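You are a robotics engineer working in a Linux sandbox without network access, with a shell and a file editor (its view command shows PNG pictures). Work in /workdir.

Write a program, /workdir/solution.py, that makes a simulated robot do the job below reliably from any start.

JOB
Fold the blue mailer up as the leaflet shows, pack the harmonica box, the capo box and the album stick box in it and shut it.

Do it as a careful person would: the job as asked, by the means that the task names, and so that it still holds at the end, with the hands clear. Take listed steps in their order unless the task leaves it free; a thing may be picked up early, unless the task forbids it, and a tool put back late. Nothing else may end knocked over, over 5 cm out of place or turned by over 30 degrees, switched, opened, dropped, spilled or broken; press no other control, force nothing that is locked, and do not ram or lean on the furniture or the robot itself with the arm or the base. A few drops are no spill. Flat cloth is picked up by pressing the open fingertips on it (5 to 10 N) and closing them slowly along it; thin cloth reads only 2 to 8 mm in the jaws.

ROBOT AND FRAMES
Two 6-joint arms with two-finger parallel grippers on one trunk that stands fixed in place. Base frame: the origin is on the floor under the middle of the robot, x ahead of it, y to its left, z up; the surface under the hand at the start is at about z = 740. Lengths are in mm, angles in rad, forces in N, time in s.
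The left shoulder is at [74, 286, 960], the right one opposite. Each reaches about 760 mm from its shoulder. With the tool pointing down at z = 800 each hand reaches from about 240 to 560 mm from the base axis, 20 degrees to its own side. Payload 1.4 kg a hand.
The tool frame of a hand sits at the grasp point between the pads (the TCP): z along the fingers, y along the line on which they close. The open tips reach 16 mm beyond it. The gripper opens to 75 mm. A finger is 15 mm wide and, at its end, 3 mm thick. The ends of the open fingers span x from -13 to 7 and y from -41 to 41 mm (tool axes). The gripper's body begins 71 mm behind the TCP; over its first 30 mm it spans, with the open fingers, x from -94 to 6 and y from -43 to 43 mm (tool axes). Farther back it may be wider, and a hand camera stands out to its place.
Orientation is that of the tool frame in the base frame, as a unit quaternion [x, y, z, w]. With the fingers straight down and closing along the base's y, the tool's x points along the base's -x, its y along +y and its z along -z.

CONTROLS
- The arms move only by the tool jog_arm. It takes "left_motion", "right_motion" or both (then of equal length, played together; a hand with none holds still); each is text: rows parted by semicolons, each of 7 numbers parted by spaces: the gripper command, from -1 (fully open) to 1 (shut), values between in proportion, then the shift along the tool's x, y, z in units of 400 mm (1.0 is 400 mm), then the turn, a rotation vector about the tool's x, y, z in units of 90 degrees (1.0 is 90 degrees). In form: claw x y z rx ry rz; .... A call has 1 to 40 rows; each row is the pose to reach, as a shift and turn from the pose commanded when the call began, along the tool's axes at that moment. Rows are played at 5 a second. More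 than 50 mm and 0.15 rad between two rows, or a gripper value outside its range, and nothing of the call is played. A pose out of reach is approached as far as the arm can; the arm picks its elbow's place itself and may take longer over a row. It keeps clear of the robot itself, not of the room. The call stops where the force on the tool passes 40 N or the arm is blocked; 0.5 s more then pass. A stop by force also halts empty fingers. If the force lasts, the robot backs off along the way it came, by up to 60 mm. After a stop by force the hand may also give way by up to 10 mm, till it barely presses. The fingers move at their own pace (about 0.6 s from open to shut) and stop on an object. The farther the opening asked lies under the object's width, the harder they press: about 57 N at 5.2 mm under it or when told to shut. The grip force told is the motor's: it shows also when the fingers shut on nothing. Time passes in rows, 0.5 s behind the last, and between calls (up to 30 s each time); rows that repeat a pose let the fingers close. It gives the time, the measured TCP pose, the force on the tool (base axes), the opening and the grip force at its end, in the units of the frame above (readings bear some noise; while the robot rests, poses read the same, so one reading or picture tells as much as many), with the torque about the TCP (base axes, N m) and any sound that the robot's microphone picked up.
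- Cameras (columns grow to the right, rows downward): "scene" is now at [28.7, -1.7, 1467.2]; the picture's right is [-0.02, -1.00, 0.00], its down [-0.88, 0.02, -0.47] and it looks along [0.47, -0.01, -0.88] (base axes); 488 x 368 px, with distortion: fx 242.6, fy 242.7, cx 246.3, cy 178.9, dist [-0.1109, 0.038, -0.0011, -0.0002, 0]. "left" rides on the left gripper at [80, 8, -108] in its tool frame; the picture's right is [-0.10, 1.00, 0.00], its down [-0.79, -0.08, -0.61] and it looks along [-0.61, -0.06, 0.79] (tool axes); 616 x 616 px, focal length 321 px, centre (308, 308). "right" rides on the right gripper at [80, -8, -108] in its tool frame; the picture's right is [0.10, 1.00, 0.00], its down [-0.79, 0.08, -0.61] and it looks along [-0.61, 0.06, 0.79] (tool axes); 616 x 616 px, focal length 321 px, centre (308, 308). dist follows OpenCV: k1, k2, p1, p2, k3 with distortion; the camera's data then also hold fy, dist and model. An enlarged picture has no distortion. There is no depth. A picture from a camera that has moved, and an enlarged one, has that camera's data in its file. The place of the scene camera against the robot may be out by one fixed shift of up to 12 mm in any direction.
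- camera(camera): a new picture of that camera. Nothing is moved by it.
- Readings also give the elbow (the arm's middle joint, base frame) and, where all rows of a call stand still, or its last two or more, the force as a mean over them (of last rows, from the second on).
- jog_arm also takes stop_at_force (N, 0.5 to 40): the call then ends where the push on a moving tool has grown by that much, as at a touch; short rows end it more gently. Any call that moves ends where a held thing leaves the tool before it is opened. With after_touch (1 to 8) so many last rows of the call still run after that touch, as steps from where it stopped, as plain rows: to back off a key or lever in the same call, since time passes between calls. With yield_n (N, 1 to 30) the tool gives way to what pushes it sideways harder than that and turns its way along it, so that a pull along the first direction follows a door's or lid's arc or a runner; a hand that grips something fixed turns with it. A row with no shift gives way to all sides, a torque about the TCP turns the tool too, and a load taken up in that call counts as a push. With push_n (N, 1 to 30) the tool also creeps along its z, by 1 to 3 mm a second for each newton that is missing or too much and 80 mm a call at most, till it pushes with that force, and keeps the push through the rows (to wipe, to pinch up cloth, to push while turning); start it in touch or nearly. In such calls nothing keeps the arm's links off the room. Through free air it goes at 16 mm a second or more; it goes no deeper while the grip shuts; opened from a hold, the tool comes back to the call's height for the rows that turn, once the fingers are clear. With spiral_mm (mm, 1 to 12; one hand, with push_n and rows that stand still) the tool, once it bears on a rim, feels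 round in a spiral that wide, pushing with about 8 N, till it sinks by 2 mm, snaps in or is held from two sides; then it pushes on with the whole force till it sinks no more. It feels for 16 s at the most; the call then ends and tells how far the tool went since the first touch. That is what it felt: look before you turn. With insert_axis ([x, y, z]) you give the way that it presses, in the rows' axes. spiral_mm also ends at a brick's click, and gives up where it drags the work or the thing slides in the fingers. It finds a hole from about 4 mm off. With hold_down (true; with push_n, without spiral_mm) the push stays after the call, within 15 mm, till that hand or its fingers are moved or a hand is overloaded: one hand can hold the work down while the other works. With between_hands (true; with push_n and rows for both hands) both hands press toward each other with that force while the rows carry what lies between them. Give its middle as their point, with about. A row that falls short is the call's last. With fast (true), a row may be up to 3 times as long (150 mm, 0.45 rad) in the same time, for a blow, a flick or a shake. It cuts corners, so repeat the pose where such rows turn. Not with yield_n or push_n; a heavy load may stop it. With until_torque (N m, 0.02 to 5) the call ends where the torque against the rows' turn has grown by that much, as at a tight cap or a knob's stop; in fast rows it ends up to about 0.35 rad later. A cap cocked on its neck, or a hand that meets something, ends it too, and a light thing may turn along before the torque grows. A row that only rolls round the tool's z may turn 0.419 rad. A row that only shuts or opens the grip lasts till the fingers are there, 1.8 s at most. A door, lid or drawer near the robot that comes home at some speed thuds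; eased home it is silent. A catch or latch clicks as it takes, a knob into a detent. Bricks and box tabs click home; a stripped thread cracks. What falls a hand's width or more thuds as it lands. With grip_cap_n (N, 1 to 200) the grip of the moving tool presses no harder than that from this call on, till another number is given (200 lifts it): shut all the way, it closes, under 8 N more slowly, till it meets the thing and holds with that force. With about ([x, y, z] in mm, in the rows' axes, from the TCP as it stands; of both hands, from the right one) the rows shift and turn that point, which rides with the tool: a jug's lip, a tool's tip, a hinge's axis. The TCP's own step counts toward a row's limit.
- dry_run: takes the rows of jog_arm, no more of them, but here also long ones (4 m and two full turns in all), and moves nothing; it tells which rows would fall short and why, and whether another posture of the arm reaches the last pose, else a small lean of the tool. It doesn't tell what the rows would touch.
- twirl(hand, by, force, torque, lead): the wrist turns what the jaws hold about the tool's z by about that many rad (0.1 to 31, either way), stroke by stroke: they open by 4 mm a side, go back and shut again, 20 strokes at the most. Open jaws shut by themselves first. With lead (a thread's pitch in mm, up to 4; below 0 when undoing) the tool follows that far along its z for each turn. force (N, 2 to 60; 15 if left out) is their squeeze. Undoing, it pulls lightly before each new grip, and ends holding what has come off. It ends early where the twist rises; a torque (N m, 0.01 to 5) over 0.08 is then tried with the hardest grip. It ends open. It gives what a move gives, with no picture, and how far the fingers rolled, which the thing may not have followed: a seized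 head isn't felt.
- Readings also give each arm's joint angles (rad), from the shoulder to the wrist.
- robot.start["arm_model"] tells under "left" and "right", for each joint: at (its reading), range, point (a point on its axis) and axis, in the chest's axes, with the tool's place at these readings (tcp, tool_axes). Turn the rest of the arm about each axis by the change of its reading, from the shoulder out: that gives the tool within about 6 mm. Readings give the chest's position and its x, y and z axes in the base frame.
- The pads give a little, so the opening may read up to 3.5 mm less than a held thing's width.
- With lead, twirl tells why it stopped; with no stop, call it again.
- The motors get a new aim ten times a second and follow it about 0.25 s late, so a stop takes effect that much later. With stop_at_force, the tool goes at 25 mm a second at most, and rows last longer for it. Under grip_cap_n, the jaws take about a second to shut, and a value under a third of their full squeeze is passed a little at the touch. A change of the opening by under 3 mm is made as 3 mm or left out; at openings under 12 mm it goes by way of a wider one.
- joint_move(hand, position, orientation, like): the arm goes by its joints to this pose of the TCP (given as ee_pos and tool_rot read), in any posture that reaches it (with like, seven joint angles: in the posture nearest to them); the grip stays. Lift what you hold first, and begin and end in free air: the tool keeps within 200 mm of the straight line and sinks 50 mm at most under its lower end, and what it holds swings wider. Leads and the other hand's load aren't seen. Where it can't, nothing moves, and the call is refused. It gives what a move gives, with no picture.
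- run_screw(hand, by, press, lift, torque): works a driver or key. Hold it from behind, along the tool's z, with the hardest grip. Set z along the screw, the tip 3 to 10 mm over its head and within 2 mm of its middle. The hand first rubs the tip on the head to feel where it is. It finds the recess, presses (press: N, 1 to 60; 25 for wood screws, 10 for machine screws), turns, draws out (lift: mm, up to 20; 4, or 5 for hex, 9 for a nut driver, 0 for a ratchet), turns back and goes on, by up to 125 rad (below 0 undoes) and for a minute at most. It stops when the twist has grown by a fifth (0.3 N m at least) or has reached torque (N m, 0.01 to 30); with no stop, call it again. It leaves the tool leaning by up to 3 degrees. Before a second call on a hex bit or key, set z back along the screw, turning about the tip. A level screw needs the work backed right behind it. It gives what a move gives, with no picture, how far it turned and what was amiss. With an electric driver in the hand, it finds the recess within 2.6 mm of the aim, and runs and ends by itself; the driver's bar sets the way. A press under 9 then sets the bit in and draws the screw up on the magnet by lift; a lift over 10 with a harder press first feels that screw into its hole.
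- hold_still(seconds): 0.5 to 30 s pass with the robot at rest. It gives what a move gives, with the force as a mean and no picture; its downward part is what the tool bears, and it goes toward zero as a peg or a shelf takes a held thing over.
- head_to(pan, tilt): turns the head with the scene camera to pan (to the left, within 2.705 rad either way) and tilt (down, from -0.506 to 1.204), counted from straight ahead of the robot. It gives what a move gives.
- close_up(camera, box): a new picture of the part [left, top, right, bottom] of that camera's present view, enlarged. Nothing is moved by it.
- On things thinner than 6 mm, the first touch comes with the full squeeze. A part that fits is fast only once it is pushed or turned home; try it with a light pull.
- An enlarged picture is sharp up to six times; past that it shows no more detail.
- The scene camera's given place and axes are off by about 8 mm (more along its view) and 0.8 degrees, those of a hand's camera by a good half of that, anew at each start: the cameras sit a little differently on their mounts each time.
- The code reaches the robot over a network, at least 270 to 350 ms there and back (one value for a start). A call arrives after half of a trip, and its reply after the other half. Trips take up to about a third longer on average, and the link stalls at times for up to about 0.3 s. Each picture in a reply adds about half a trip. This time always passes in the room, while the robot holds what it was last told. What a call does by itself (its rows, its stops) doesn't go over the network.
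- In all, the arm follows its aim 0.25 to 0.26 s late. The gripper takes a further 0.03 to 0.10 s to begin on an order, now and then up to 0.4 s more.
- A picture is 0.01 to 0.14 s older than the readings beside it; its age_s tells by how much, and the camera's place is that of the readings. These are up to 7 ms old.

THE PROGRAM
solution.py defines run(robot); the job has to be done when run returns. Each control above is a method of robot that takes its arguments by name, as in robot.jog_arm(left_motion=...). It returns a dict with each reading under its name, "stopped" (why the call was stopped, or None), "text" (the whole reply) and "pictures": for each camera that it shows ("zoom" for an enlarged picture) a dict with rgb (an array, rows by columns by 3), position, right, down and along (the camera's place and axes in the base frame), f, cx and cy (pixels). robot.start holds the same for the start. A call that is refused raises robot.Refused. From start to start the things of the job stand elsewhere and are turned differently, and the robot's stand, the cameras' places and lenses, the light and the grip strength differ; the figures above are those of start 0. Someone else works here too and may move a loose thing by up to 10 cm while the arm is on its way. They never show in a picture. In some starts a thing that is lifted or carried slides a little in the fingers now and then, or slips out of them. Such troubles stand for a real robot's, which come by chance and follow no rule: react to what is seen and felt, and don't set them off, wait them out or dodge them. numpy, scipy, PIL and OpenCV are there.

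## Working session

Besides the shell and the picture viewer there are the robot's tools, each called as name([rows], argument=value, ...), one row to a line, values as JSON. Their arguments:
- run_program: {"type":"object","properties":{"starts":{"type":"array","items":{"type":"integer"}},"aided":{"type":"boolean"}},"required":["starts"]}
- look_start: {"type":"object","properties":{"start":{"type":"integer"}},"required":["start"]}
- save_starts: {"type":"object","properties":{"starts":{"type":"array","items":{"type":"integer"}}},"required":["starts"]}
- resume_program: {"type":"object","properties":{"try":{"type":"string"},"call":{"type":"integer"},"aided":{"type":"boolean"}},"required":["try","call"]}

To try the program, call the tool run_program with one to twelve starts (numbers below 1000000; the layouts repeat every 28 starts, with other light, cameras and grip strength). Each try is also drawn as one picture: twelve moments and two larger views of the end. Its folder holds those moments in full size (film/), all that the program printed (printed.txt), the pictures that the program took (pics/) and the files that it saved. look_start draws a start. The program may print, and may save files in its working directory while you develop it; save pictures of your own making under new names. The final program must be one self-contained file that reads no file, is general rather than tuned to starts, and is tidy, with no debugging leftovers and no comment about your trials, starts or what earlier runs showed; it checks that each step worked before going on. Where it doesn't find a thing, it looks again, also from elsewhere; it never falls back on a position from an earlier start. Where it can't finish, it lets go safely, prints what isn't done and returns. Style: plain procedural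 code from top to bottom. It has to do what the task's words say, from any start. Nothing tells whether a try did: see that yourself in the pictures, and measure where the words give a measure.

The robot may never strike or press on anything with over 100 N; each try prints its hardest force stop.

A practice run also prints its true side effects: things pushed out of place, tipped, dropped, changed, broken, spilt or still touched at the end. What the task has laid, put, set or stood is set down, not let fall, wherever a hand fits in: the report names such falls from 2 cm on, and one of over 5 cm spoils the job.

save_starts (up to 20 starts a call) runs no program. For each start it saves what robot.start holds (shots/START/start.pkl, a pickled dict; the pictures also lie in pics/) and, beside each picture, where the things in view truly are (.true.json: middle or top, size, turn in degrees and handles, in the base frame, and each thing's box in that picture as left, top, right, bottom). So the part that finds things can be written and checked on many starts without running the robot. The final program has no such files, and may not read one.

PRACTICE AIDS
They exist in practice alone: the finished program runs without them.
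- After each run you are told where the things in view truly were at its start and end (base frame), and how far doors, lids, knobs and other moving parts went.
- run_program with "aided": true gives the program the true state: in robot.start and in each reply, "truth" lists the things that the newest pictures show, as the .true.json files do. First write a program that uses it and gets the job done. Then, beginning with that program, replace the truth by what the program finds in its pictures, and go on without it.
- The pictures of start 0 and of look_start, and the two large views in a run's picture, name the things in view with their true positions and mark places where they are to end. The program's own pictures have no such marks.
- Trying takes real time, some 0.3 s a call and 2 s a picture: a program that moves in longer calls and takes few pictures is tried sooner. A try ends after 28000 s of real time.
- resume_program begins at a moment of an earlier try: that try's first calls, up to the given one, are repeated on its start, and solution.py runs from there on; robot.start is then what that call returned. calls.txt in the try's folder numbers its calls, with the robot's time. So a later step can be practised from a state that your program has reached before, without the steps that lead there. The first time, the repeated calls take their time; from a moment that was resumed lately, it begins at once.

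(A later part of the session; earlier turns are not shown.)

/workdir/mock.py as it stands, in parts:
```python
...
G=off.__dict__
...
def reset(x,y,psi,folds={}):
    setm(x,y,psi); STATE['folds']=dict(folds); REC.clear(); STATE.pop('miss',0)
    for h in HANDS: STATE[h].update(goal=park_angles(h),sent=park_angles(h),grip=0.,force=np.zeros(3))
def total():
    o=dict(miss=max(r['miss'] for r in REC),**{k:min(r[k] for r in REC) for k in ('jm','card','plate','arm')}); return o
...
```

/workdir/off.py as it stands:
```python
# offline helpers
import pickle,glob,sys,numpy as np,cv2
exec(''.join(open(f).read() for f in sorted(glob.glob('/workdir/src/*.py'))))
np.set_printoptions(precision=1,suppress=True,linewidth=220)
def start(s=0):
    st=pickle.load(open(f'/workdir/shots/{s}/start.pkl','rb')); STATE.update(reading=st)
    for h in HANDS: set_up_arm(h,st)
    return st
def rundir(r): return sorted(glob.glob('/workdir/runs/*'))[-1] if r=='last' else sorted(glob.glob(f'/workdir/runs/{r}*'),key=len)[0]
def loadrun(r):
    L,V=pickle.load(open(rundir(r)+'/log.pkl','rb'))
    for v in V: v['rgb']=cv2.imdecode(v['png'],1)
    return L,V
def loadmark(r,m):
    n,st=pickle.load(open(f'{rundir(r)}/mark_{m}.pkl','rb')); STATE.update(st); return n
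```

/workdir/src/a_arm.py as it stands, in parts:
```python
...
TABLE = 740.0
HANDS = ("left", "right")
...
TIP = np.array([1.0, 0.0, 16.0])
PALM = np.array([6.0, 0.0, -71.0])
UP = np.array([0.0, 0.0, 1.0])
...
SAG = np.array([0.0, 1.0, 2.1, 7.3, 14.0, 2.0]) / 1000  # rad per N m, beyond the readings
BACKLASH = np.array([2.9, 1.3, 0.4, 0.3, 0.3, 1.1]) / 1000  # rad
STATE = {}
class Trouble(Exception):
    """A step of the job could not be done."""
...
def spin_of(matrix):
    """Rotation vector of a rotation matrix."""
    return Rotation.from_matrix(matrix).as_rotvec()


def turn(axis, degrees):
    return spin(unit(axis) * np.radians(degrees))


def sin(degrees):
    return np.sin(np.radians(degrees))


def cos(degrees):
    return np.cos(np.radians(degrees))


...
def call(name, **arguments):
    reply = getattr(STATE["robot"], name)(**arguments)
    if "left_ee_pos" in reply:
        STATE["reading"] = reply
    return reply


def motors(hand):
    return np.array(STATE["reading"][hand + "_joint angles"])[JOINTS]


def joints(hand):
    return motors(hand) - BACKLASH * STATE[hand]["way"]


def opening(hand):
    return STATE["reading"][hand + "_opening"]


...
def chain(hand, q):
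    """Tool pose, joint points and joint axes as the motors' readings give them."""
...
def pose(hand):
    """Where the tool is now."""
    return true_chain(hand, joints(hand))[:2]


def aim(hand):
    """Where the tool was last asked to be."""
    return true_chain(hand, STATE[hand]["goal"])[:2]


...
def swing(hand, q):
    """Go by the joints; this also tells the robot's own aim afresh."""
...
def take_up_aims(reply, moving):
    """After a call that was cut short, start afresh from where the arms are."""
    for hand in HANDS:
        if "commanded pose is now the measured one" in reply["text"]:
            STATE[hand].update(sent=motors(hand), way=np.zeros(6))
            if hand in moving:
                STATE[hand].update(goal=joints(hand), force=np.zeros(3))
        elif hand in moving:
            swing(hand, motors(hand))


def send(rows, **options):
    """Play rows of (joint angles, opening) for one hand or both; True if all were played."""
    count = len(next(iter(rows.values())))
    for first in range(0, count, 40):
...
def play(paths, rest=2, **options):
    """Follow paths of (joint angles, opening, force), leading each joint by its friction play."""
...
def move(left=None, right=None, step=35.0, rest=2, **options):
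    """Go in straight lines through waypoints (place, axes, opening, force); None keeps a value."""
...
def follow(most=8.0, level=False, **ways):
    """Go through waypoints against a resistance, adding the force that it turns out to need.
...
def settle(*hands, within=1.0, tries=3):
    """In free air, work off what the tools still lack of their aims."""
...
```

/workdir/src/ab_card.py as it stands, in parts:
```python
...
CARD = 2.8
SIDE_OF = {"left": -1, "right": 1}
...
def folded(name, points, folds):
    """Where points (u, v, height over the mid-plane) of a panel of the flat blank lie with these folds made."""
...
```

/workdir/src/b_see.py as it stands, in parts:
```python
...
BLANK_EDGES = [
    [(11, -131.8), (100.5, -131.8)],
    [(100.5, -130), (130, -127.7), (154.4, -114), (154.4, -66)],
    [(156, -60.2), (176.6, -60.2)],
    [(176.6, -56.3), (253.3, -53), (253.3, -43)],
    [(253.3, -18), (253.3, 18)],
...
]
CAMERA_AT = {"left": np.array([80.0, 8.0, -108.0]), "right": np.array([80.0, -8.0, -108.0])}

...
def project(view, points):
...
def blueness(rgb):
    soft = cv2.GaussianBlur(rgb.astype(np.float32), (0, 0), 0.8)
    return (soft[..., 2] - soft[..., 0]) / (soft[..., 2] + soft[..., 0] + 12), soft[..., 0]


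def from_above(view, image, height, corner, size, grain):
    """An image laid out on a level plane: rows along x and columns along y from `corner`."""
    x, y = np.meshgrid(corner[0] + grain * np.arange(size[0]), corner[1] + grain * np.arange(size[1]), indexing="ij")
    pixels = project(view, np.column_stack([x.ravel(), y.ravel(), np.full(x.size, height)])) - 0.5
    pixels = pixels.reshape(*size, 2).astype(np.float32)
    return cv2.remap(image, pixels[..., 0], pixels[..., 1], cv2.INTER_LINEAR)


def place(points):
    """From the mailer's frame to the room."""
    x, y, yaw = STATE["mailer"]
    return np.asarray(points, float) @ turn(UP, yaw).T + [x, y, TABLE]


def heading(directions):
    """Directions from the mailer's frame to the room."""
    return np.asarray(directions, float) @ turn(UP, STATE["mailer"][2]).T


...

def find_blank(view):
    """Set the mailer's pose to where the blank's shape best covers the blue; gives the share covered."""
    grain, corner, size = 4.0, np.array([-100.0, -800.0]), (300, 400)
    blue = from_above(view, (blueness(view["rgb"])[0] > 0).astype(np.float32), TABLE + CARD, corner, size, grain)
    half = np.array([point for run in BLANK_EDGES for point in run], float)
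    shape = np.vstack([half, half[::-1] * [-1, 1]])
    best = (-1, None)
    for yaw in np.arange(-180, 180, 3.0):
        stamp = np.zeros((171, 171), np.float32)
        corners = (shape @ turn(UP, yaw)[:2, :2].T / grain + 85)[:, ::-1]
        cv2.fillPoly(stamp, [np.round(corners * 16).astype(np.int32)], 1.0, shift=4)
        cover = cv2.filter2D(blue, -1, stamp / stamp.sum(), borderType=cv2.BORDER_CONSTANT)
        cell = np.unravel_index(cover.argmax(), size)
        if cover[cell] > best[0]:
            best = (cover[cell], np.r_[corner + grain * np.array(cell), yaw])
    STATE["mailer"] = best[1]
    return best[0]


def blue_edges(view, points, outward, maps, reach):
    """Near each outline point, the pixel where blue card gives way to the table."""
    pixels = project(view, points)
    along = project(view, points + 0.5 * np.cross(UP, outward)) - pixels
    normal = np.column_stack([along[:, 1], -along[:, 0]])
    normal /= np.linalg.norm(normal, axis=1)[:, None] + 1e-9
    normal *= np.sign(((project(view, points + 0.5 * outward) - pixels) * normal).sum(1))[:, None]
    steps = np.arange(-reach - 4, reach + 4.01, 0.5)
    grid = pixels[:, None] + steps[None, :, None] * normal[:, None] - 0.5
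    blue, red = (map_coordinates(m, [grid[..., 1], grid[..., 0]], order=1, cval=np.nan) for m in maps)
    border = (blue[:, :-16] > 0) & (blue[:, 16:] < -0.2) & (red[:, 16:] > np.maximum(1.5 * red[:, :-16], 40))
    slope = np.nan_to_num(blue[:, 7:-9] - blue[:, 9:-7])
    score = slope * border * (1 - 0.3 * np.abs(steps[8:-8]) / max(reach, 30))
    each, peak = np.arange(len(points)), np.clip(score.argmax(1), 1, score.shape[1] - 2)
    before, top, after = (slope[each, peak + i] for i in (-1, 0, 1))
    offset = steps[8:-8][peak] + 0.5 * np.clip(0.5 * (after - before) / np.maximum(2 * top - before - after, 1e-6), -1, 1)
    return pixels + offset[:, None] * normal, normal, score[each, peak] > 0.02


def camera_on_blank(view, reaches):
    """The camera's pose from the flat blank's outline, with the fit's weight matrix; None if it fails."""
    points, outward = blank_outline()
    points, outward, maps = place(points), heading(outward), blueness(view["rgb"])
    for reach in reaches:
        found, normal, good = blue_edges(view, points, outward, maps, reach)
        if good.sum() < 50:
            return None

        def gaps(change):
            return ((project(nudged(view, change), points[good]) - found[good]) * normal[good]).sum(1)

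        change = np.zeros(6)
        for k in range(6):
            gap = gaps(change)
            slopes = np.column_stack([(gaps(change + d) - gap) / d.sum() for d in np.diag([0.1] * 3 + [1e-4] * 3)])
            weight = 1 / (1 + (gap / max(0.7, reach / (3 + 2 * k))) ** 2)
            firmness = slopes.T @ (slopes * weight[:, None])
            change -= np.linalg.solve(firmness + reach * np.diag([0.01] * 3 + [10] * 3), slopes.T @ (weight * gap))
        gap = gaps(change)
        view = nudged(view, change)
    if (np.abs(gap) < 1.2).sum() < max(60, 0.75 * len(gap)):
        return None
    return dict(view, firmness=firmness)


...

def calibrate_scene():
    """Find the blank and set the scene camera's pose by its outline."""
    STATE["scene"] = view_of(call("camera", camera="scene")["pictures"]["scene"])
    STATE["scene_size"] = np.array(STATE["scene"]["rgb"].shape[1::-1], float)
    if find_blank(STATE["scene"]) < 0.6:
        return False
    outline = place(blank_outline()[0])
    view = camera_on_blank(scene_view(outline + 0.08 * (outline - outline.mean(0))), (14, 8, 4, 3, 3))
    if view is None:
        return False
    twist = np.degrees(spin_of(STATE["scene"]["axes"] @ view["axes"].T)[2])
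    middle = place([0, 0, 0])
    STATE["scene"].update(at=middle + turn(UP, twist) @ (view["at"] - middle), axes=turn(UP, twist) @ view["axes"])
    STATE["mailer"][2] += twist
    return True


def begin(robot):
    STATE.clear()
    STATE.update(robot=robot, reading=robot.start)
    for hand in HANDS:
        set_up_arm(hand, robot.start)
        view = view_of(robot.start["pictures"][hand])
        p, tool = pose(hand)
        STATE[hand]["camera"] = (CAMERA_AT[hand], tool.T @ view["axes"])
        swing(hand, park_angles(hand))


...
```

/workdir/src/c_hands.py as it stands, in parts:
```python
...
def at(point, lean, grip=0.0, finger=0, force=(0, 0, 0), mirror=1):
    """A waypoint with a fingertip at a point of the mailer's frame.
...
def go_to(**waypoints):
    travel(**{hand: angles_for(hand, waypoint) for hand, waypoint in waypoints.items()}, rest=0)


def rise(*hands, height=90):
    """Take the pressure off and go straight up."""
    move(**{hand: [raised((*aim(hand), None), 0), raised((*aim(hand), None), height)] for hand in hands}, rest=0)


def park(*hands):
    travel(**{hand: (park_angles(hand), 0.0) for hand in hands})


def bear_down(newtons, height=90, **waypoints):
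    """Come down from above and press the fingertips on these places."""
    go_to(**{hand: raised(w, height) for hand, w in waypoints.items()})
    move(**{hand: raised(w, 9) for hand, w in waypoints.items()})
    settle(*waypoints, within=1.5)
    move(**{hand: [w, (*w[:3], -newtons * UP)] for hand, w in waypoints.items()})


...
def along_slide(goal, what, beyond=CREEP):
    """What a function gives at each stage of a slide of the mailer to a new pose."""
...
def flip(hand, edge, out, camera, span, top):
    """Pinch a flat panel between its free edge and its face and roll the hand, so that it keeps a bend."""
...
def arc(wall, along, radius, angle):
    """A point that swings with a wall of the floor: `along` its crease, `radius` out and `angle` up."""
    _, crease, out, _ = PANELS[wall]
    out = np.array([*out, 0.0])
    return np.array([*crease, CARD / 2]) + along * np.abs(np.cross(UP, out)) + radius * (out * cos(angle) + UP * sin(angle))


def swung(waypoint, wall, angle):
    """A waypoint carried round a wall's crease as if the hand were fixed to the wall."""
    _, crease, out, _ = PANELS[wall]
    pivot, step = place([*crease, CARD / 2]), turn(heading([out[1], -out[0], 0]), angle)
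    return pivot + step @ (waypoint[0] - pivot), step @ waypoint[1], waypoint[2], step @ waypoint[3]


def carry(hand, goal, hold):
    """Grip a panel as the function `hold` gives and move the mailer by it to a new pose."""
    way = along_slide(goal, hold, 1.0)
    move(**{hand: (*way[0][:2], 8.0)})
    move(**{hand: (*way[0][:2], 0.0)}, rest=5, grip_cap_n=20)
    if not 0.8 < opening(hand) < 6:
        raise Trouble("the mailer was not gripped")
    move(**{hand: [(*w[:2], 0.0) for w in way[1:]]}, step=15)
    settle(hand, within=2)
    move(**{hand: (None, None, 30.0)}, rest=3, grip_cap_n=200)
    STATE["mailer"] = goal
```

View /workdir/tmp/m.png

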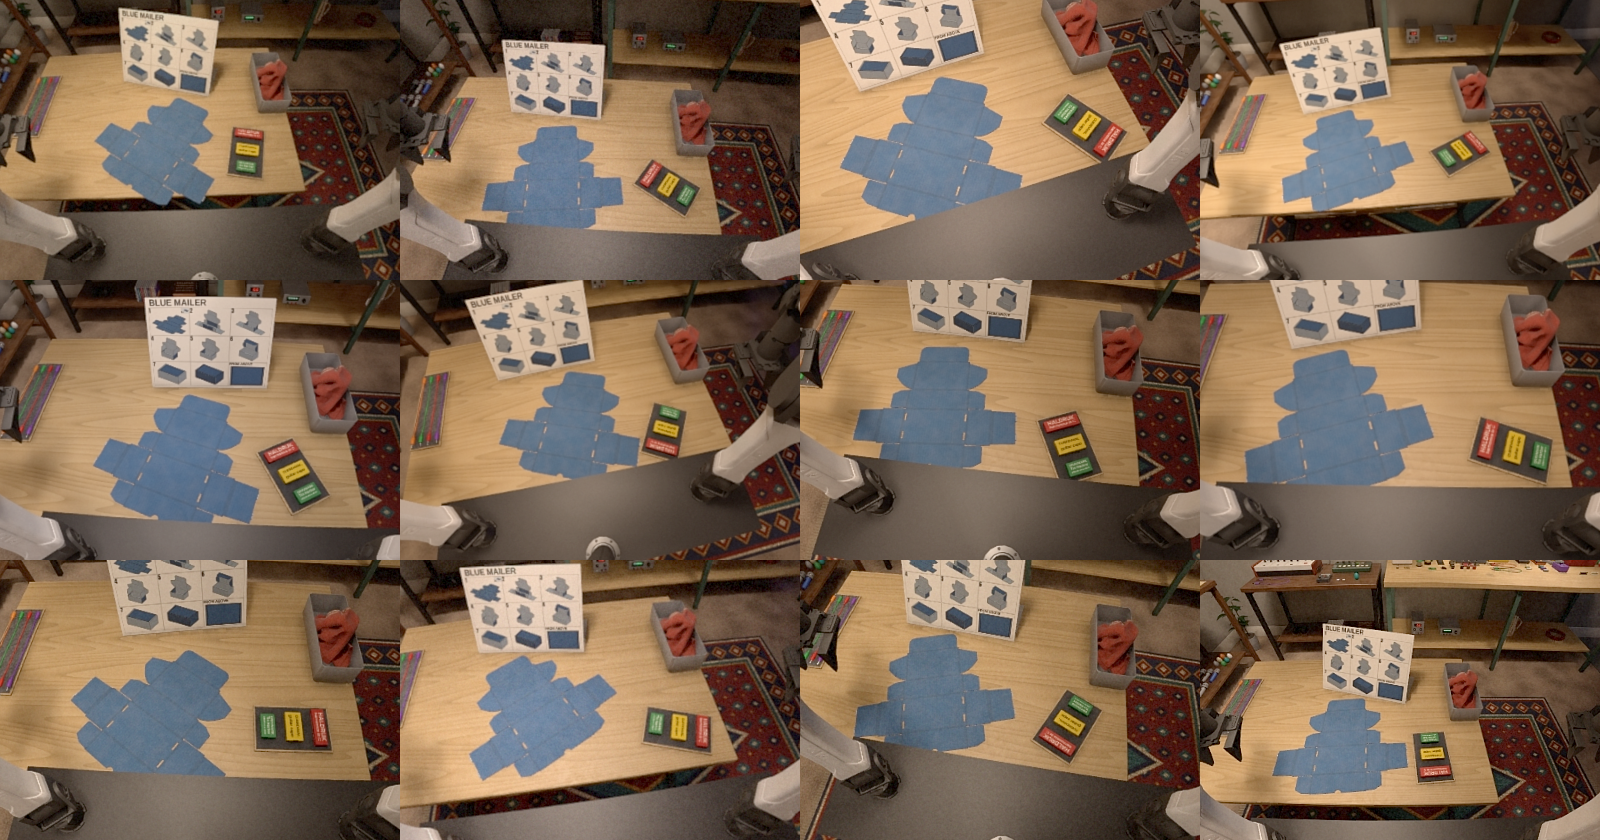

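```bash
cd /workdir
python3 - <<'E'
s=open('src/a_arm.py').read()
s=s.replace('''        elif hand in moving:
            swing(hand, motors(hand))
''','''        elif hand in moving:
            swing(hand, motors(hand))
    for hand in HANDS:
        arm = STATE[hand]
        if hand not in moving and arm["force"].any():
            play({hand: [(arm["goal"], arm["grip"], arm["force"])]})
''')
s=s.replace('''    """After a call that was cut short, start afresh from where the arms are."""''','''    """After a call that was cut short, start afresh from where the arms are; a hand that held on presses again."""''')
open('src/a_arm.py','w').write(s)
s=open('src/c_hands.py').read()
a=s.index('def carry(hand, goal, hold):')
s=s[:a]+'''def pinch(hand, newtons):
    """Shut the jaws on a panel that lies between them."""
    move(**{hand: (None, None, 8.0)})
    move(**{hand: (None, None, 0.0)}, rest=5, grip_cap_n=newtons)
    return 0.7 < opening(hand) < 7


def carry(hand, goal):
    """Move the mailer to a new pose by the panel that this hand grips."""
    p, tool = aim(hand)
    p, tool = (p - place([0, 0, 0])) @ turn(UP, STATE["mailer"][2]), turn(UP, -STATE["mailer"][2]) @ tool
    move(**{hand: (None, None, None, np.zeros(3))}, rest=0)
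    move(**{hand: along_slide(goal, lambda: (place(p), heading(tool.T).T), 1.0)[1:]}, step=15)
    settle(hand, within=2)
    STATE["mailer"] = np.array(goal)
'''
open('src/c_hands.py','w').write(s)
E
cat > src/d_fold.py <<'E'


# ---------------------------------------------------------------- folding

# Panels that get a first bend, so that a finger fits under them: free edge, way out, camera side, span, roll.
FLIPS = {
    "front": ((50, -131.8), -90, 180, 72, 44),
    "left inner": ((-253.3, 0), 180, -90, 68, 48),
    "left wing": ((-155, 198), 180, -90, 61, 48),
    "right inner": ((253.3, 0), 0, -90, 68, 48),
}


def other(hand):
    return HANDS[hand == "left"]


def fold(name):
    return STATE["folds"].get(name, 0.0)


def loosen(name, attempt):
    edge, out, camera, span, top = FLIPS[name]
    hand = min(HANDS, key=lambda h: np.linalg.norm(place([*edge, 0]) - STATE[h]["point"][0]))
    park(other(hand))
    flip(hand, edge, out, camera, span, top + 3 * attempt)
    STATE["folds"][name] = 14


def start_back_wall(top):
    """Lift the lid by its left wing till the back wall keeps a bend."""
    def under(u, z, angle=0.0):
        push = (0.5, 0, min(angle, 30) / 20) if angle else (0, 0, 0)
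        return swung(at((u, 199, z), (-90, 60, 12), 40, 1, push), "back", angle)

    go_to(left=under(-200, 70))
    bear_down(15, right=at((35, 0, CARD), (225, -48, 0)))
    move(left=under(-180, 7))
    settle("left")
    move(left=[under(-175, 3), under(-122, 3)], step=12)
    follow(2, left=[under(np.interp(angle, [8, 24], [-116, -98]), 2, angle) for angle in np.linspace(8, top, 7)])
    call("hold_still", seconds=3)
    move(left=[(*under(u, 2, angle)[:3], np.zeros(3)) for u, angle in ((-105, 45), (-115, 30), (-125, 22), (-195, 22))])
    STATE["folds"]["back"] = 24


def behind_lid(u, radius, angle, newtons=0.0, down=0.0):
    """The left hand's shut fingertips on the outside of the lid, with the back wall at this angle."""
    normal = np.array([0, -sin(angle), cos(angle)])
    return at(arc("back", u, radius, angle) - 5 * normal, (-90, 55, np.interp(angle, [55, 95], [15, 0])),
              force=newtons * normal - down * UP)


def push_back_wall(start, end):
    radii = lambda angle: np.interp(angle, [50, 95], [135, 95])
    return [behind_lid(np.interp(angle, [50, 100], [-82, -65]), radii(angle), angle, np.interp(angle, [start, start + 25], [0.5, 2.5]))
            for angle in np.linspace(start, end, 2 + int((end - start) / 13))]


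def raise_back_wall(top):
    """Fold the back wall far over, so that it springs back to upright."""
    start = fold("back")
    if start < 42:
        if not STATE["right"]["force"].any():
            go_to(left=behind_lid(-195, 135, start + 10))
            bear_down(15, right=at((35, 0, CARD), (225, -48, 0)))
        low = max(start - 14, 6)
        move(left=[behind_lid(-190, 135, low), behind_lid(-82, 135, low)], step=15)
        follow(3, left=push_back_wall(start, 92))
        call("hold_still", seconds=3)
        move(left=[behind_lid(-72, 105, 70), behind_lid(-80, 120, 50), behind_lid(-82, 130, 33)])
        STATE["folds"]["back"] = start = 48
    else:
        go_to(left=behind_lid(-220, 120, start))
        move(left=[behind_lid(-195, 120, start - 16), behind_lid(-82, 120, start - 16)], step=20)
    hold = at((68, -28, CARD), (30, 45, 22))
    if STATE["right"]["force"].any():
        rise("right", height=50)
    bear_down(15, 60, right=hold)
    look()
    follow(3, left=push_back_wall(start, 122))
    move(right=[hold, at((72, -34, 12), (30, 45, 22)), at((190, -110, 50), (30, 45, 22))], rest=0)
    follow(9, left=[behind_lid(-65, 90, angle, 1.5, down)
                    for angle, down in zip(np.r_[np.linspace(129, top, 5), top, top], (2, 2.5, 3, 4, 4, 4, 4))])
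    call("hold_still", seconds=8)
    move(left=[behind_lid(-65, 90, 130, 2), behind_lid(-65, 95, 108), behind_lid(-65, 100, 76), behind_lid(-200, 110, 72)], step=15)
    park(*HANDS)
    STATE["folds"]["back"] = 88


def carry_by_side(goal):
    """Move the mailer by its loosened right inner wall."""
    lean = (-90, -52, 8)
    go_to(right=at((275, 0, 70), lean, 40, -1))
    move(right=at((262, 0, 8), lean, 40, -1))
    settle("right")
    move(right=[at((u, 0, 5), lean, 40, -1) for u in (262, 237)], step=10)
    move(right=at((183.2 + 52 * cos(34), 0, 1.4 + 52 * sin(34)), lean, 20))
    if pinch("right", 20):
        carry("right", goal)
    move(right=(None, None, 30.0), rest=3, grip_cap_n=200)
    move(right=[at((262, 0, 55), lean, 30), at((275, 0, 90), lean, 30)])


def raise_front_wall(top):
    """With the left hand holding the floor down, fold the front wall far over."""
    def finger(point, angle=0.0, newtons=0.0):
        return at(point, (-8, np.interp(angle, [50, 110], [30, 55]), 32), np.interp(angle, [60, 110], [45, 28]), 1,
                  newtons * np.array([0, sin(angle), cos(angle)]))

    def on_wall(angle, newtons=0.0, radius=None):
        return finger(arc("front", 52, radius or np.interp(angle, [0, 30, 100], [63, 58, 54]), angle), angle, newtons)

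    lean, start = (180, 0, 28), fold("front")
    go_to(left=at((-110, -40, 130), lean))
    move(left=at((-40, 0, 100), lean), rest=0)
    bear_down(22, 60, left=at((-40, 17, CARD), lean))
    look()
    go_to(right=at((72, -140, 100), (0, 10, 32), 45, 1))
    if start < 35:
        move(right=finger((52, -140, 7)))
        settle("right")
        move(right=[finger((52, v, 5)) for v in (-140, -122)], step=8)
    else:
        move(right=[on_wall(start - 20, 0, 100), on_wall(start - 20)], step=15)
    angles = np.r_[np.arange(max(start - 2, 12), top - 4, 12), top, top]
    follow(right=[on_wall(angle, min((angle - start + 14) / 14, 4)) for angle in angles])
    call("hold_still", seconds=8)
    move(right=[on_wall(125, 2), on_wall(110, 1), on_wall(90), on_wall(76), on_wall(76, 0, 98),
                at((150, -100, 100), (0, 10, 40)), at((220, -80, 100), (0, 10, 40))])
    move(left=[at((-40, 17, CARD), lean), at((-45, 0, 60), lean), at((-60, -15, 110), lean), at((-170, -40, 130), lean)])
    STATE["folds"]["front"] = 82


def on_front_wall(hand, angle, radius, grip):
    return at(arc("front", -55, radius, angle), (180, angle - 90, 28), grip, mirror=-SIDE_OF[hand])


def press_down(hand):
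    move(**{hand: (None, None, None, -10 * UP)})


def take_hold(hand):
    """Grip the front wall, stand it upright and hold the mailer down by it."""
    for _ in range(3):
        angle = fold("front")
        go_to(**{hand: on_front_wall(hand, angle, 135, 40)})
        move(**{hand: on_front_wall(hand, angle, 100, 40)})
        settle(hand, within=2)
        move(**{hand: on_front_wall(hand, angle, 42, 40)}, step=20)
        settle(hand, within=1.5)
        if pinch(hand, 200):
            move(**{hand: on_front_wall(hand, 91, 42, 0)})
            STATE["folds"]["front"], STATE["holder"] = 90, hand
            return press_down(hand)
        move(**{hand: on_front_wall(hand, angle, 135, 40)})
        park(*HANDS)
        look()
    raise Trouble("the front wall could not be gripped")


def let_hold_go():
    hand = STATE.pop("holder", None)
    if hand:
        move(**{hand: (None, None, None, np.zeros(3))}, rest=0)
        move(**{hand: (None, None, 36.0)}, rest=3)
        move(**{hand: [on_front_wall(hand, 88, 105, 36), on_front_wall(hand, 80, 140, 36)]}, rest=0)
        park(hand)


def hold_for(worker, goal):
    """Have the other hand hold the mailer at this pose."""
    hand = other(worker)
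    if STATE.get("holder") != hand:
        park(hand)
        let_hold_go()
        look()
        take_hold(hand)
    if np.abs((goal - STATE["mailer"]) * [1, 1, 3]).max() > 10:
        carry(hand, goal)
        press_down(hand)
    look()


def fold_ear(hand, end, top):
    """Push an ear round near its foot, so that its wall does not give way instead."""
    side, way, name = SIDE_OF[hand], -1 if end == "front" else 1, f"{hand} {end} ear"

    def on_ear(angle, radius=46, newtons=0.0, lift=0):
        lean = (-90, -np.interp(angle, [20, 90, 140], [45, 55, 54]),
                np.interp(angle, [0, 40, 90, 140], [20, 32, 39, 46] if way > 0 else [18, 22, 22, 18]))
        spot = [side * (100 + radius), way * 76, -np.interp(angle, [20, 90], [8, 3])]
        u, v, z = folded(name, spot, {**STATE["folds"], name: angle})
        return at((side * u, v, max(z, 10) + lift), lean, force=newtons * np.array([-sin(angle), -way * cos(angle), 0]), mirror=side)

    start = fold(name)
    go_to(**{hand: on_ear(start - 8, 85, 0, 50)})
    move(**{hand: [on_ear(start - 10, 75, 0, 6), on_ear(start - 17, 48)]})
    settle(hand)
    angles = np.r_[np.arange(start + 5, top - 5, 14), top, top]
    follow(4, **{hand: [on_ear(angle, 46, min((angle - start) / 10, 3)) for angle in angles]})
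    call("hold_still", seconds=7)
    move(**{hand: [on_ear(110, 45, 2), on_ear(90), on_ear(70), on_ear(55, 52, 0, 10), at((190, 0, 70), (-90, -52, 20), mirror=side)]})
    STATE["folds"][name] = 85


def right_back_wall():
    """Draw the back wall upright by the lid's right wing; handling leaves it leaning back."""
    def behind(u, angle, newtons=0.0):
        return at(folded("lid", (u, 196, -4), {"back": angle}), (-90, -55, 18), force=(0, -newtons, 0))

    start = min(fold("back"), 86) - 12
    go_to(right=behind(215, 95))
    move(right=[behind(195, start), behind(132, start)])
    follow(3, right=[behind(132, angle, newtons) for angle, newtons in ((start + 10, 0.2), (88, 0.4), (95, 0.6), (98, 0.6))])
    call("hold_still", seconds=4)
    move(right=behind(132, 80), step=4)
    move(right=[behind(132, 74), behind(195, 74), behind(205, 100)])
    STATE["folds"]["back"] = 87


def at_side(hand, u, z, tilt, pitch, grip, force=(0, 0, 0), v=12):
    """The outer finger at a side of the mailer."""
    return at((u, v, z), (-90, -tilt, pitch), grip, -1, force, SIDE_OF[hand])


def raise_side(hand):
    """Lift a side by its inner wall till the outer wall has passed upright."""
    def lifted(angle, newtons=0.0):
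        u, _, z = arc("right outer", 0, 131, angle)
        return at_side(hand, u, z, 52, np.interp(angle, [10, 70], [8, 35]), 40, newtons * np.array([-sin(angle), 0, cos(angle)]),
                       np.interp(angle, [10, 70], [-8, -20]))

    go_to(**{hand: at_side(hand, 275, 70, 52, 8, 40, v=-8)})
    move(**{hand: at_side(hand, 262, 8, 52, 8, 40, v=-8)})
    settle(hand)
    move(**{hand: [at_side(hand, u, 5, 52, 8, 40, v=-8) for u in (262, 235)]}, step=10)
    move(**{hand: [lifted(angle, min(angle / 30, 1.2)) for angle in (14, 28, 42, 56, 70, 84, 96, 108)]}, step=12)
    call("hold_still", seconds=3)
    move(**{hand: [lifted(90), lifted(70), lifted(58), at_side(hand, 215, 115, 52, 27, 40, v=-15), at_side(hand, 225, 62, 55, 27, 55)]})
    STATE["folds"][hand + " outer"] = 55


def insist(hand, waypoint, **options):
    """Make a move, and once more if it is cut short."""
    return move(**{hand: waypoint}, **options) or move(**{hand: waypoint}, **options)


def roll_side(hand):
    """Roll the inner wall over between the jaws and press it home with the palm; True if its tabs click."""
    go_to(**{hand: at_side(hand, 215, 62, 55, 27, 55)})
    move(**{hand: [at_side(hand, u, 62, 55, 30, 55, (-newtons, 0, 0)) for u, newtons in ((170, 0), (150, 1), (130, 1.5), (116, 2), (108, 2))]},
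         step=12)
    follow(4, **{hand: [at_side(hand, 107, z, tilt, pitch, grip, (-1.5, 0, -1))
                        for z, tilt, pitch, grip in ((60, 42, 33, 58), (56, 30, 36, 58), (48, 24, 40, 58), (38, 24, 42, 58), (30, 24, 42, 56))]})
    STATE["clicks"] = 0
    for z, tilt, grip in ((29, 20, 44), (28, 15, 34), (26, 11, 27), (24, 6, 19), (22, 1, 14)):
        insist(hand, at_side(hand, 106, z, tilt, 42, grip), rest=3, step=3)
    STATE[hand]["presses with"] = PALM
    for z, newtons, grip in ((17, 6, 13), (16, 15, 13), (15.5, 24, 13), (15.5, 24, 0), (15.5, 24, 15), (15.5, 24, 9), (15.5, 24, 13),
                             (15.5, 24, 0), (15.5, 24, 17), (15.5, 24, 11)):
        if STATE["clicks"] < 2:
            insist(hand, at_side(hand, 106, z, 0, 42, grip, (0, 0.3 * newtons, -newtons)), step=5, rest=10)
    insist(hand, at_side(hand, 106, 22, 0, 42, 16), rest=4)
    STATE[hand]["presses with"] = TIP
    move(**{hand: at_side(hand, 122, 30, 0, 42, 45)})
    rise(hand, height=70)
    move(**{hand: at_side(hand, 220, 110, 0, 25, 60)}, rest=0)
    return STATE["clicks"] >= 2
E
grep -h -i "click" runs/04[79]*/out.txt | head -5
```

```text
[296]   >> heard: click, click
[385]   >> heard: click, click
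```

```bash
cd /workdir && python3 - <<'E'
s=open('src/a_arm.py').read()
s=s.replace('''        STATE["reading"] = reply
    return reply
''','''        STATE["reading"] = reply
        STATE["clicks"] += sum(line.count("click") for line in reply["text"].splitlines() if line.startswith("heard"))
    return reply
''')
open('src/a_arm.py','w').write(s)
s=open('src/b_see.py').read()
s=s.replace('''STATE.update(robot=robot, reading=robot.start)''','''STATE.update(robot=robot, reading=robot.start, folds={}, clicks=0)''')
s=s.replace('''CAMERA_AT = {''','''GRAIN, CORNER, CELLS = 4.0, np.array([-100.0, -800.0]), (300, 400)  # the grid on which the table is mapped
CAMERA_AT = {''')
a=s.index('def from_above'); b=s.index('def place(')
s=s[:a]+'''def from_above(view, image, height):
    """An image laid out on the table's grid at a level plane: rows along x and columns along y."""
    points = np.dstack([CORNER + GRAIN * np.indices(CELLS).transpose(1, 2, 0), np.full(CELLS, height)])
    pixels = project(view, points.reshape(-1, 3)).reshape(*CELLS, 2) - 0.5
    return cv2.remap(image, np.clip(pixels, -9, 9999).astype(np.float32), None, cv2.INTER_LINEAR)


def fill(image, corners, value):
    """Fill a polygon whose corners are given as (column, row)."""
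    cv2.fillPoly(image, [np.round(np.clip(corners, -2000, 2000) * 16).astype(np.int32)], value, shift=4)
    return image


def grown(mask, by):
    """A mask grown by so many pixels, or shrunk if `by` is below zero."""
    disc = cv2.getStructuringElement(cv2.MORPH_ELLIPSE, (2 * abs(by) + 1,) * 2)
    return (cv2.dilate if by > 0 else cv2.erode)(mask.astype(np.uint8), disc) > 0


'''+s[b:]
a=s.index('def find_blank'); b=s.index('def blue_edges')
s=s[:a]+'''def blank_shape():
    half = np.array([(*point, CARD) for run in BLANK_EDGES for point in run])
    return np.vstack([half, half[::-1] * [-1, 1, 1]])


def find_blank(view):
    """Set the mailer's pose to where the blank's shape best covers the blue; gives the share covered."""
    blue = from_above(view, (blueness(view["rgb"]) > 0).astype(np.float32), TABLE + CARD)
    best = (-1, None)
    for yaw in np.arange(-180, 180, 3.0):
        stamp = fill(np.zeros((171, 171), np.float32), (blank_shape() @ turn(UP, yaw).T / GRAIN + 85)[:, 1::-1], 1.0)
        cover = cv2.filter2D(blue, -1, stamp / stamp.sum(), borderType=cv2.BORDER_CONSTANT)
        cell = np.unravel_index(cover.argmax(), CELLS)
        if cover[cell] > best[0]:
            best = (cover[cell], np.r_[CORNER + GRAIN * np.array(cell), yaw])
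    STATE["mailer"] = best[1]
    return best[0]


'''+s[b:]
s=s.replace('''    return (soft[..., 2] - soft[..., 0]) / (soft[..., 2] + soft[..., 0] + 12), soft[..., 0]
''','''    return (soft[..., 2] - soft[..., 0]) / (soft[..., 2] + soft[..., 0] + 12)
''')
s=s.replace('''    points, outward, maps = place(points), heading(outward), blueness(view["rgb"])
''','''    points, outward = place(points), heading(outward)
    maps = blueness(view["rgb"]), cv2.GaussianBlur(view["rgb"][..., 0].astype(np.float32), (0, 0), 0.8)
''')
s=s.replace('''    STATE["mailer"][2] += twist
    return True
''','''    STATE["mailer"][2] += twist
    map_table(STATE["scene"])
    return True
''')
s=s.replace('''def calibrate_scene():''','''def map_table(view):
    """Note the colours of wood and card, where the table is free and what else in the picture is bluish."""
    blue = blueness(view["rgb"])
    blank = fill(np.zeros(blue.shape, np.uint8), project(view, place(blank_shape())) - 0.5, 1) > 0
    around = grown(blank, 9) & ~grown(blank, 4)
    card, wood = np.median(blue[grown(blank, -3)]), np.percentile(blue[around], 35)
    STATE["tones"] = wood + (card - wood) * np.array([0.25, 0.65])
    STATE["behind"] = np.where(grown(blank, 3), wood, cv2.dilate(blue, np.ones((3, 3)))).astype(np.float32)

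    logs = np.log(cv2.GaussianBlur(view["rgb"].astype(np.float32), (0, 0), 1) + 6)
    logs -= np.median(logs[around & (blue < STATE["tones"][0])], axis=0)
    shade = logs.mean(2)
    plain = (np.abs(logs - shade[..., None]).max(2) < 0.13) & (shade > -0.7)
    plain = from_above(view, (plain | grown(blank, 3)).astype(np.float32), TABLE) > 0.5
    labels = cv2.connectedComponents(grown(grown(plain, -3), 3).astype(np.uint8))[1]
    top = labels == labels[tuple(np.round((STATE["mailer"][:2] - CORNER) / GRAIN).astype(int))]
    table = fill(np.zeros(CELLS, np.uint8), cv2.convexHull(np.argwhere(top)[:, ::-1].copy())[:, 0], 1) > 0
    things = grown(grown(~top & table, -3), 3)
    for name, area in (("on table", table), ("clear", ~things)):
        inside, outside = (cv2.distanceTransform(part.astype(np.uint8), cv2.DIST_L2, 5) for part in (area, ~area))
        STATE[name] = GRAIN * (inside - outside)


def calibrate_scene():''')
open('src/b_see.py','w').write(s)
E
cat > tmp/top.py <<'E'
import sys; sys.path.insert(0,'/workdir')
from off import *
import off
ims=[]
def parked(s):
    start(s); L,V=loadrun(f'052_start{s}'); v=V[0]; z=V[1]
    STATE['scene']=v; STATE['scene_size']=np.array([488,368.]); STATE['folds']={}
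    find_blank(v); w=camera_on_blank(dict(z,at=v['at'],axes=v['axes']),(14,8,4,3,3))
    twist=np.degrees(spin_of(v['axes']@w['axes'].T)[2]); mid=place([0,0,0])
    v.update(at=mid+turn(UP,twist)@(w['at']-mid),axes=turn(UP,twist)@w['axes']); STATE['mailer'][2]+=twist
    map_table(v); return v,V
ST=(1,3,5,7,10,12,13,14,19,23,25,26)
if __name__=='__main__':
  for s in ST:
    v,V=parked(s); print(s,STATE['mailer'],STATE['tones']*100)
    im=(255*(from_above(v,v['rgb'],TABLE)/255.)**0.7).astype('uint8')
    for k,c in (('on table',(0,255,0)),('clear',(255,0,255))): im[(STATE[k]>0)&(STATE[k]<6)]=c
    ims.append(im[40:270,40:400][::-1,::-1])
  cv2.imwrite('/workdir/tmp/m.png',np.vstack([np.hstack(ims[i:i+4]) for i in range(0,12,4)])[...,::-1])
E
python3 tmp/top.py
```

```text
1 [ 388.   196.  -122.6] [-23.9  -1. ]
3 [288.  220.  -82.8] [-19.9   3.3]
5 [ 320.   104.  -122.3] [-23.6  -0.9]
7 [452.  196.  -73.6] [-24.   -1.1]
10 [ 312.   120.  -107.2] [-17.1   6.6]
12 [ 336.    60.  -111.4] [-24.1  -0.4]
13 [316.  264.  -86.1] [-24.9  -0.9]
14 [292.  192.  -72.7] [-23.4  -0.1]
19 [ 300.   200.  -124.9] [-22.9   0.7]
23 [452.  124.  -61.1] [-20.7   2. ]
25 [300.  292.  -72.7] [-24.3  -0.5]
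26 [424.  244.  -85.8] [-23.8  -0.6]
```

View /workdir/tmp/m.png

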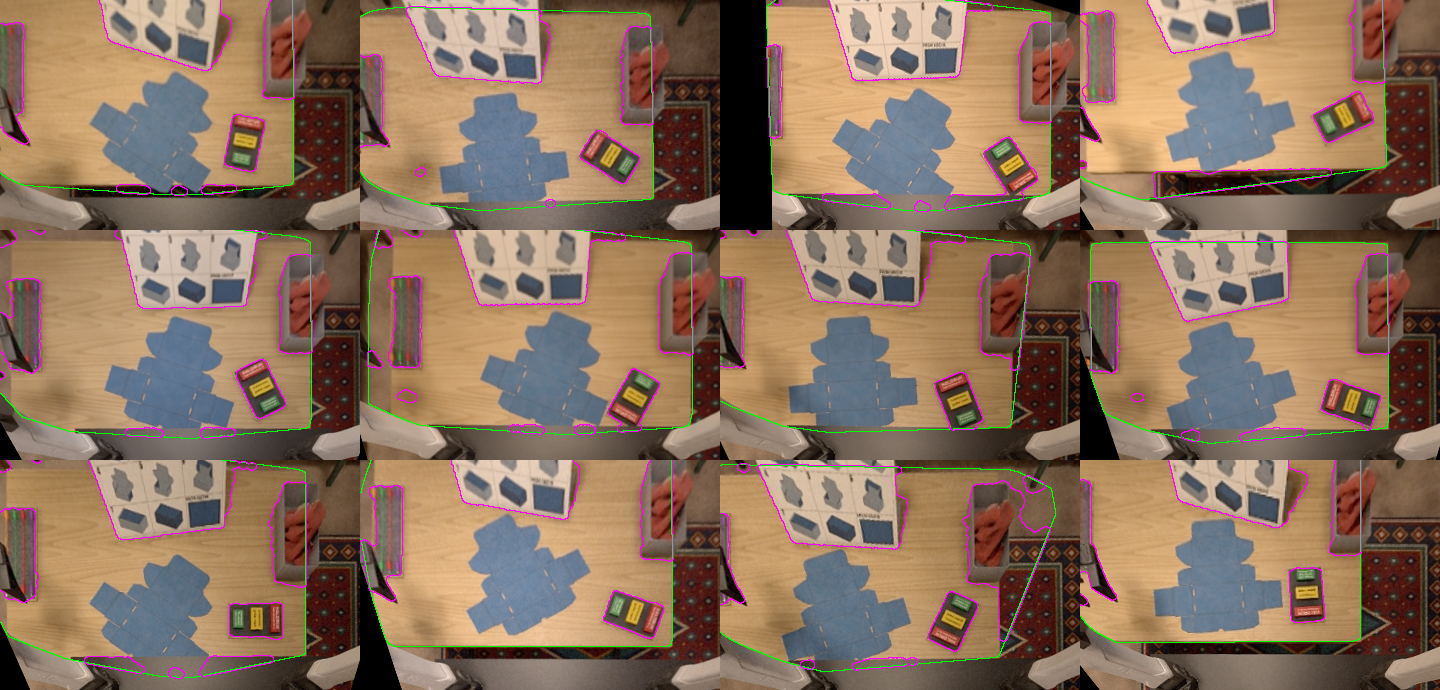

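```bash
cd /workdir && python3 - <<'E'
s=open('src/b_see.py').read()
a=s.index('    plain = (np.abs(logs - shade'); b=s.index('def calibrate_scene')
s=s[:a]+'''    plain = (np.abs(logs - shade[..., None]).max(2) < 0.13) & (shade > -1)
    plain, blank = (from_above(view, mask.astype(np.float32), TABLE) > 0.5 for mask in (plain, grown(blank, 3)))
    middle = np.abs(CORNER[1] + GRAIN * np.arange(CELLS[1]) - 100) < 400
    share = (plain & ~blank & middle).sum(1) / np.maximum((~blank & middle).sum(1), 1)
    edge = np.argmax(np.convolve(share > 0.5, np.ones(8), "valid") == 8)
    things = ~(plain | blank)
    things[:edge + 4] = False
    things = grown(grown(things, -4), 4)
    outside, inside = (cv2.distanceTransform(part.astype(np.uint8), cv2.DIST_L2, 5) for part in (~things, things))
    STATE.update(edge=CORNER[0] + GRAIN * edge, clear=GRAIN * (outside - inside))


'''+s[b:]
open('src/b_see.py','w').write(s)
s=open('tmp/top.py').read()
s=s.replace("for k,c in (('on table',(0,255,0)),('clear',(255,0,255)))","im[int((STATE['edge']+100)/4)]=(0,255,0)\n    for k,c in (('clear',(255,0,255)),)").replace("STATE['tones']*100","STATE['edge']")
open('tmp/top.py','w').write(s)
E
python3 tmp/top.py | tr '\n' ';'
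cat > scan.py <<'E'
from mock import *
import sys
G['look']=lambda *a,**k:None; G['pinch']=lambda *a:True; G['motors']=G['joints']
STATE['clicks']=0
UPW={'back':86,'left wing':25,'left inner':15,'right inner':15,'front':14}
WALLS=dict(UPW,front=88); EARS=dict(WALLS,**{f'{s} {e} ear':85 for s in HANDS for e in ('front','back')})
def locked(s): return {f'{s} {n}':90 for n in ('inner','top','outer','front ear','back ear')}
def held(w):
    def f(): STATE.pop('holder',None); take_hold(other(w))
    return f
def flipby(n,h): return lambda:flip(h,*FLIPS[n])
STEPS={
 **{f'flip {n} {h[0]}':({},[flipby(n,h)]) for n in FLIPS for h in HANDS},
 'back':({'front':14},[lambda:start_back_wall(60),lambda:raise_back_wall(150)]),
 'carry':(UPW,[lambda:carry_by_side(STATE['mailer']+1)]),
 'front':(UPW,[lambda:raise_front_wall(140)]),
 'learS':(WALLS,[held('left'),lambda:fold_ear('left','back',140),lambda:fold_ear('left','front',140)]),
 'rearS':(WALLS,[held('right'),lambda:fold_ear('right','back',140),lambda:fold_ear('right','front',140),right_back_wall]),
 'rraise':(EARS,[held('right'),lambda:raise_side('right')]),
 'rroll':(EARS,[held('right'),lambda:roll_side('right')]),
 'lraise':(dict(EARS,**locked('right')),[held('left'),lambda:raise_side('left')]),
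 'lroll':(dict(EARS,**locked('right')),[held('left'),lambda:roll_side('left')]),
}
def one(name,x,y,psi):
    F,fs=STEPS[name]; reset(x,y,psi,F)
    try:
        for f in fs: f()
    except Trouble: return None
    return total()
def code(o):
    if o is None: return '   X   '
    s=('m%d'%min(o['miss'],99) if o['miss']>2 else '')+('p%d'%o['plate'][0] if o['plate'][0]<18 else '')+('a%d'%o['arm'][0] if o['arm'][0]<18 else '')
    return f'{s or ".":^7}'
def job(a): return code(one(*a))
if __name__=='__main__':
    from multiprocessing import Pool
    OPT['card']=False
    xs,ys,ps=(eval(a) for a in sys.argv[2:5])
    for name in sys.argv[1].split(','):
        with Pool(2) as P: R=P.map(job,[(name,x,y,p) for x in xs for p in ps for y in ys])
        print(name,' | '.join(f'psi{p} '+' '.join(f'{y:^5}' for y in ys) for p in ps)); n=len(ys)*len(ps)
        for i,x in enumerate(xs): print(x,'|'.join(''.join(R[i*n+j*len(ys):i*n+(j+1)*len(ys)]) for j in range(len(ps))))
E
time python3 scan.py "flip front l,flip front r,flip left inner l,flip left wing l,flip right inner l,flip right inner r" "(295,320,345,385,440)" "(100,150,200,250,290)" "(-10,10,25)"
```

```text
1 [ 388.   196.  -122.6] 236.0;3 [288.  220.  -82.8] 176.0;5 [ 320.   104.  -122.3] 200.0;7 [452.  196.  -73.6] 296.0;10 [ 312.   120.  -107.2] 184.0;12 [ 336.    60.  -111.4] 196.0;13 [316.  264.  -86.1] 192.0;14 [292.  192.  -72.7] 180.0;19 [ 300.   200.  -124.9] 192.0;23 [452.  124.  -61.1] 232.0;25 [300.  292.  -72.7] 184.0;26 [424.  244.  -85.8] 252.0;flip front l psi-10  100   150   200   250   290  | psi10  100   150   200   250   290  | psi25  100   150   200   250   290 
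295  p-24   p-24   p-25   p-26   p-28  |  p0     p0     p0     p0     p0   |  p0     p0     p0     p0     p0   
320   p-1    p-1    p-1    p-3    p-5  |  p1     p1     p1     p1     p1   |   .      .      .      .      .   
345   p0     p0     p0     p0     p0   |   .      .      .      .      .   |   .      .      .      .      .   
385    .      .      .      .      .   |   .      .      .      .      .   |   .      .      .      .      .   
440   m4     m4     m4     m6     m7   |   .      .      .      .      .   |   .      .      .      .      .   
flip front r psi-10  100   150   200   250   290  | psi10  100   150   200   250   290  | psi25  100   150   200   250   290 
295    X      X      X      X      X   |   X      X      X      X      X   |   X      X      X      X      X   
320    X      X      X      X      X   |   X      X      X      X      X   |   X      X      X      X      X   
345    X      X      X      X      X   |   X      X      X      X      X   |   X      X      X      X      X   
385    X      X      X      X      X   |   X      X      X      X      X   |   X      X      X      X      X   
440    X      X      X      X      X   |   X      X      X      X      X   |  m55     X      X      X      X   
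flip left inner l psi-10  100   150   200   250   290  | psi10  100   150   200   250   290  | psi25  100   150   200   250   290 
295    .      .      .      .      .   |  p0     p0     p0     p0     p0   |  p0     p0     p0     p0     p0   
320    .      .      .      .      .   |  p2     p2     p2     p1     p1   |  p0     p0     p0     p0     p0   
345    .      .      .      .      .   |   .      .      .      .      .   |  p0     p0     p0     p0     p0   
385    .      .      .      .      .   |   .      .      .      .      .   |  p11    p12    p12    p12    p12  
440    .      .      .      .      .   |   .      .      .      .      .   |   .      .      .      .      .   
flip left wing l psi-10  100   150   200   250   290  | psi10  100   150   200   250   290  | psi25  100   150   200   250   290 
295    .      .      .      .      .   |   .      .      .      .      .   |   .      .      .      .      .   
320   m31     .      .      .      .   |   .      .      .      .      .   |   .      .      .      .      .   
345    .      .      .      .      .   |   .      .      .      .      .   |   .      .      .      .      .   
385    .      .      .      .      .   |   .      .      .     m10     .   |   .      .      .      .     m31  
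440    .      .      .      .      .   |  m10     .      .      .     m2   |  m31     .      .      .      .   
flip right inner l psi-10  100   150   200   250   290  | psi10  100   150   200   250   290  | psi25  100   150   200   250   290 
295   p0     p0     p0     p0     p0   |   .     p17    p14    p13    p15  |   X      .      .      .      .   
320   p4     p2     p2     p3     p3   |   .      .      .      .      .   |  m85     .      .      .      .   
345    .      .      .      .      .   |   X      .      .      .      .   |   X      .      .      .      .   
385    .      .      .      .      .   |   X      .      .      .      .   |   X      X      .      .      .   
440    .      .      .      .      .   |   X      X      .      .      .   |   X      X      .      .      .   
flip right inner r psi-10  100   150   200   250   290  | psi10  100   150   200   250   290  | psi25  100   150   200   250   290 
295   p0     p-4  m12p-8 m24p-12m35p-17|   .     p16    p0    m4p0   m15p0 |   .      .      .      .     m12  
320   p0     p-8  m12p-6 m25p-8 m35p-5 |   .     p12    p15   m4p14 m16p16 |   .      .      .      .     m17  
345   p0     p-2   m13p0  m25p0  m36p0 |   .      .      .     m6     m27  |   .      .      .      .     m22  
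385   p0    m2p8   m14p8  m27p8  m66p8 |   .      .      .     m16    m42  |   .      .      .     m2     m32  
440    .     m5     m17    m57    m55  |   .      .     m4     m39    m68  |   .      .      .     m23    m49  
real	3m4.588s
user	4m45.682s
sys	0m58.402s
```

```bash
cd /workdir && python3 - <<'E'
from off import *
np.set_printoptions(precision=3)
for s in (0,7):
  start(s)
  for h in HANDS[:2 if s==0 else 1]:
    p,R,P,A=chain(h,np.array([0,0,0,0,np.pi/2,0.]))
    print(h,'range',STATE[h]['range'].T); print(np.c_[P,A]); print(p,R.ravel())
E
```

```text
left range [[-2.583 -1.536  0.035 -1.536  0.035 -2.059]
 [ 3.019  2.059  3.054  1.536  3.107  2.059]]
[[  60.     300.     919.       0.       0.      -1.   ]
 [  80.012  299.947  959.9      0.       1.       0.   ]
 [  80.02   299.93  1223.903    0.       1.       0.   ]
 [  20.016  300.002 1468.935    0.       1.       0.   ]
 [ -19.435  299.971 1542.906   -1.       0.       0.   ]
 [  20.05   300.035 1578.239   -0.      -0.      -1.   ]]
[  64.122  300.011 1709.219] [ 1.  0.  0. -0.  1.  0. -0. -0.  1.]
right range [[-2.583 -1.536  0.035 -1.536  0.035 -2.059]
 [ 3.019  2.059  3.054  1.536  3.107  2.059]]
[[  60.    -300.     919.       0.       0.       1.   ]
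 [  80.028 -300.005  959.9     -0.       1.       0.   ]
 [  79.981 -299.981 1223.925   -0.       1.       0.   ]
 [  20.035 -299.931 1468.939   -0.       1.      -0.   ]
 [ -19.493 -299.966 1542.984    1.       0.      -0.   ]
 [  20.017 -300.021 1578.24     0.       0.       1.   ]]
[  64.082 -300.023 1709.225] [ 1.  0.  0. -0.  1.  0. -0. -0.  1.]
left range [[-2.583 -1.536  0.035 -1.536  0.035 -2.059]
 [ 3.019  2.059  3.054  1.536  3.107  2.059]]
[[  60.2    300.     919.1      0.       0.      -1.   ]
 [  80.206  300.036  960.       0.       1.       0.   ]
 [  80.17   299.973 1223.969    0.       1.      -0.   ]
 [  20.147  299.993 1469.008    0.       1.      -0.   ]
 [ -19.334  300.008 1542.943   -1.       0.      -0.   ]
 [  20.102  300.011 1578.324    0.       0.      -1.   ]]
[  64.121  300.045 1709.319] [ 1. -0. -0.  0.  1.  0.  0. -0.  1.]
```

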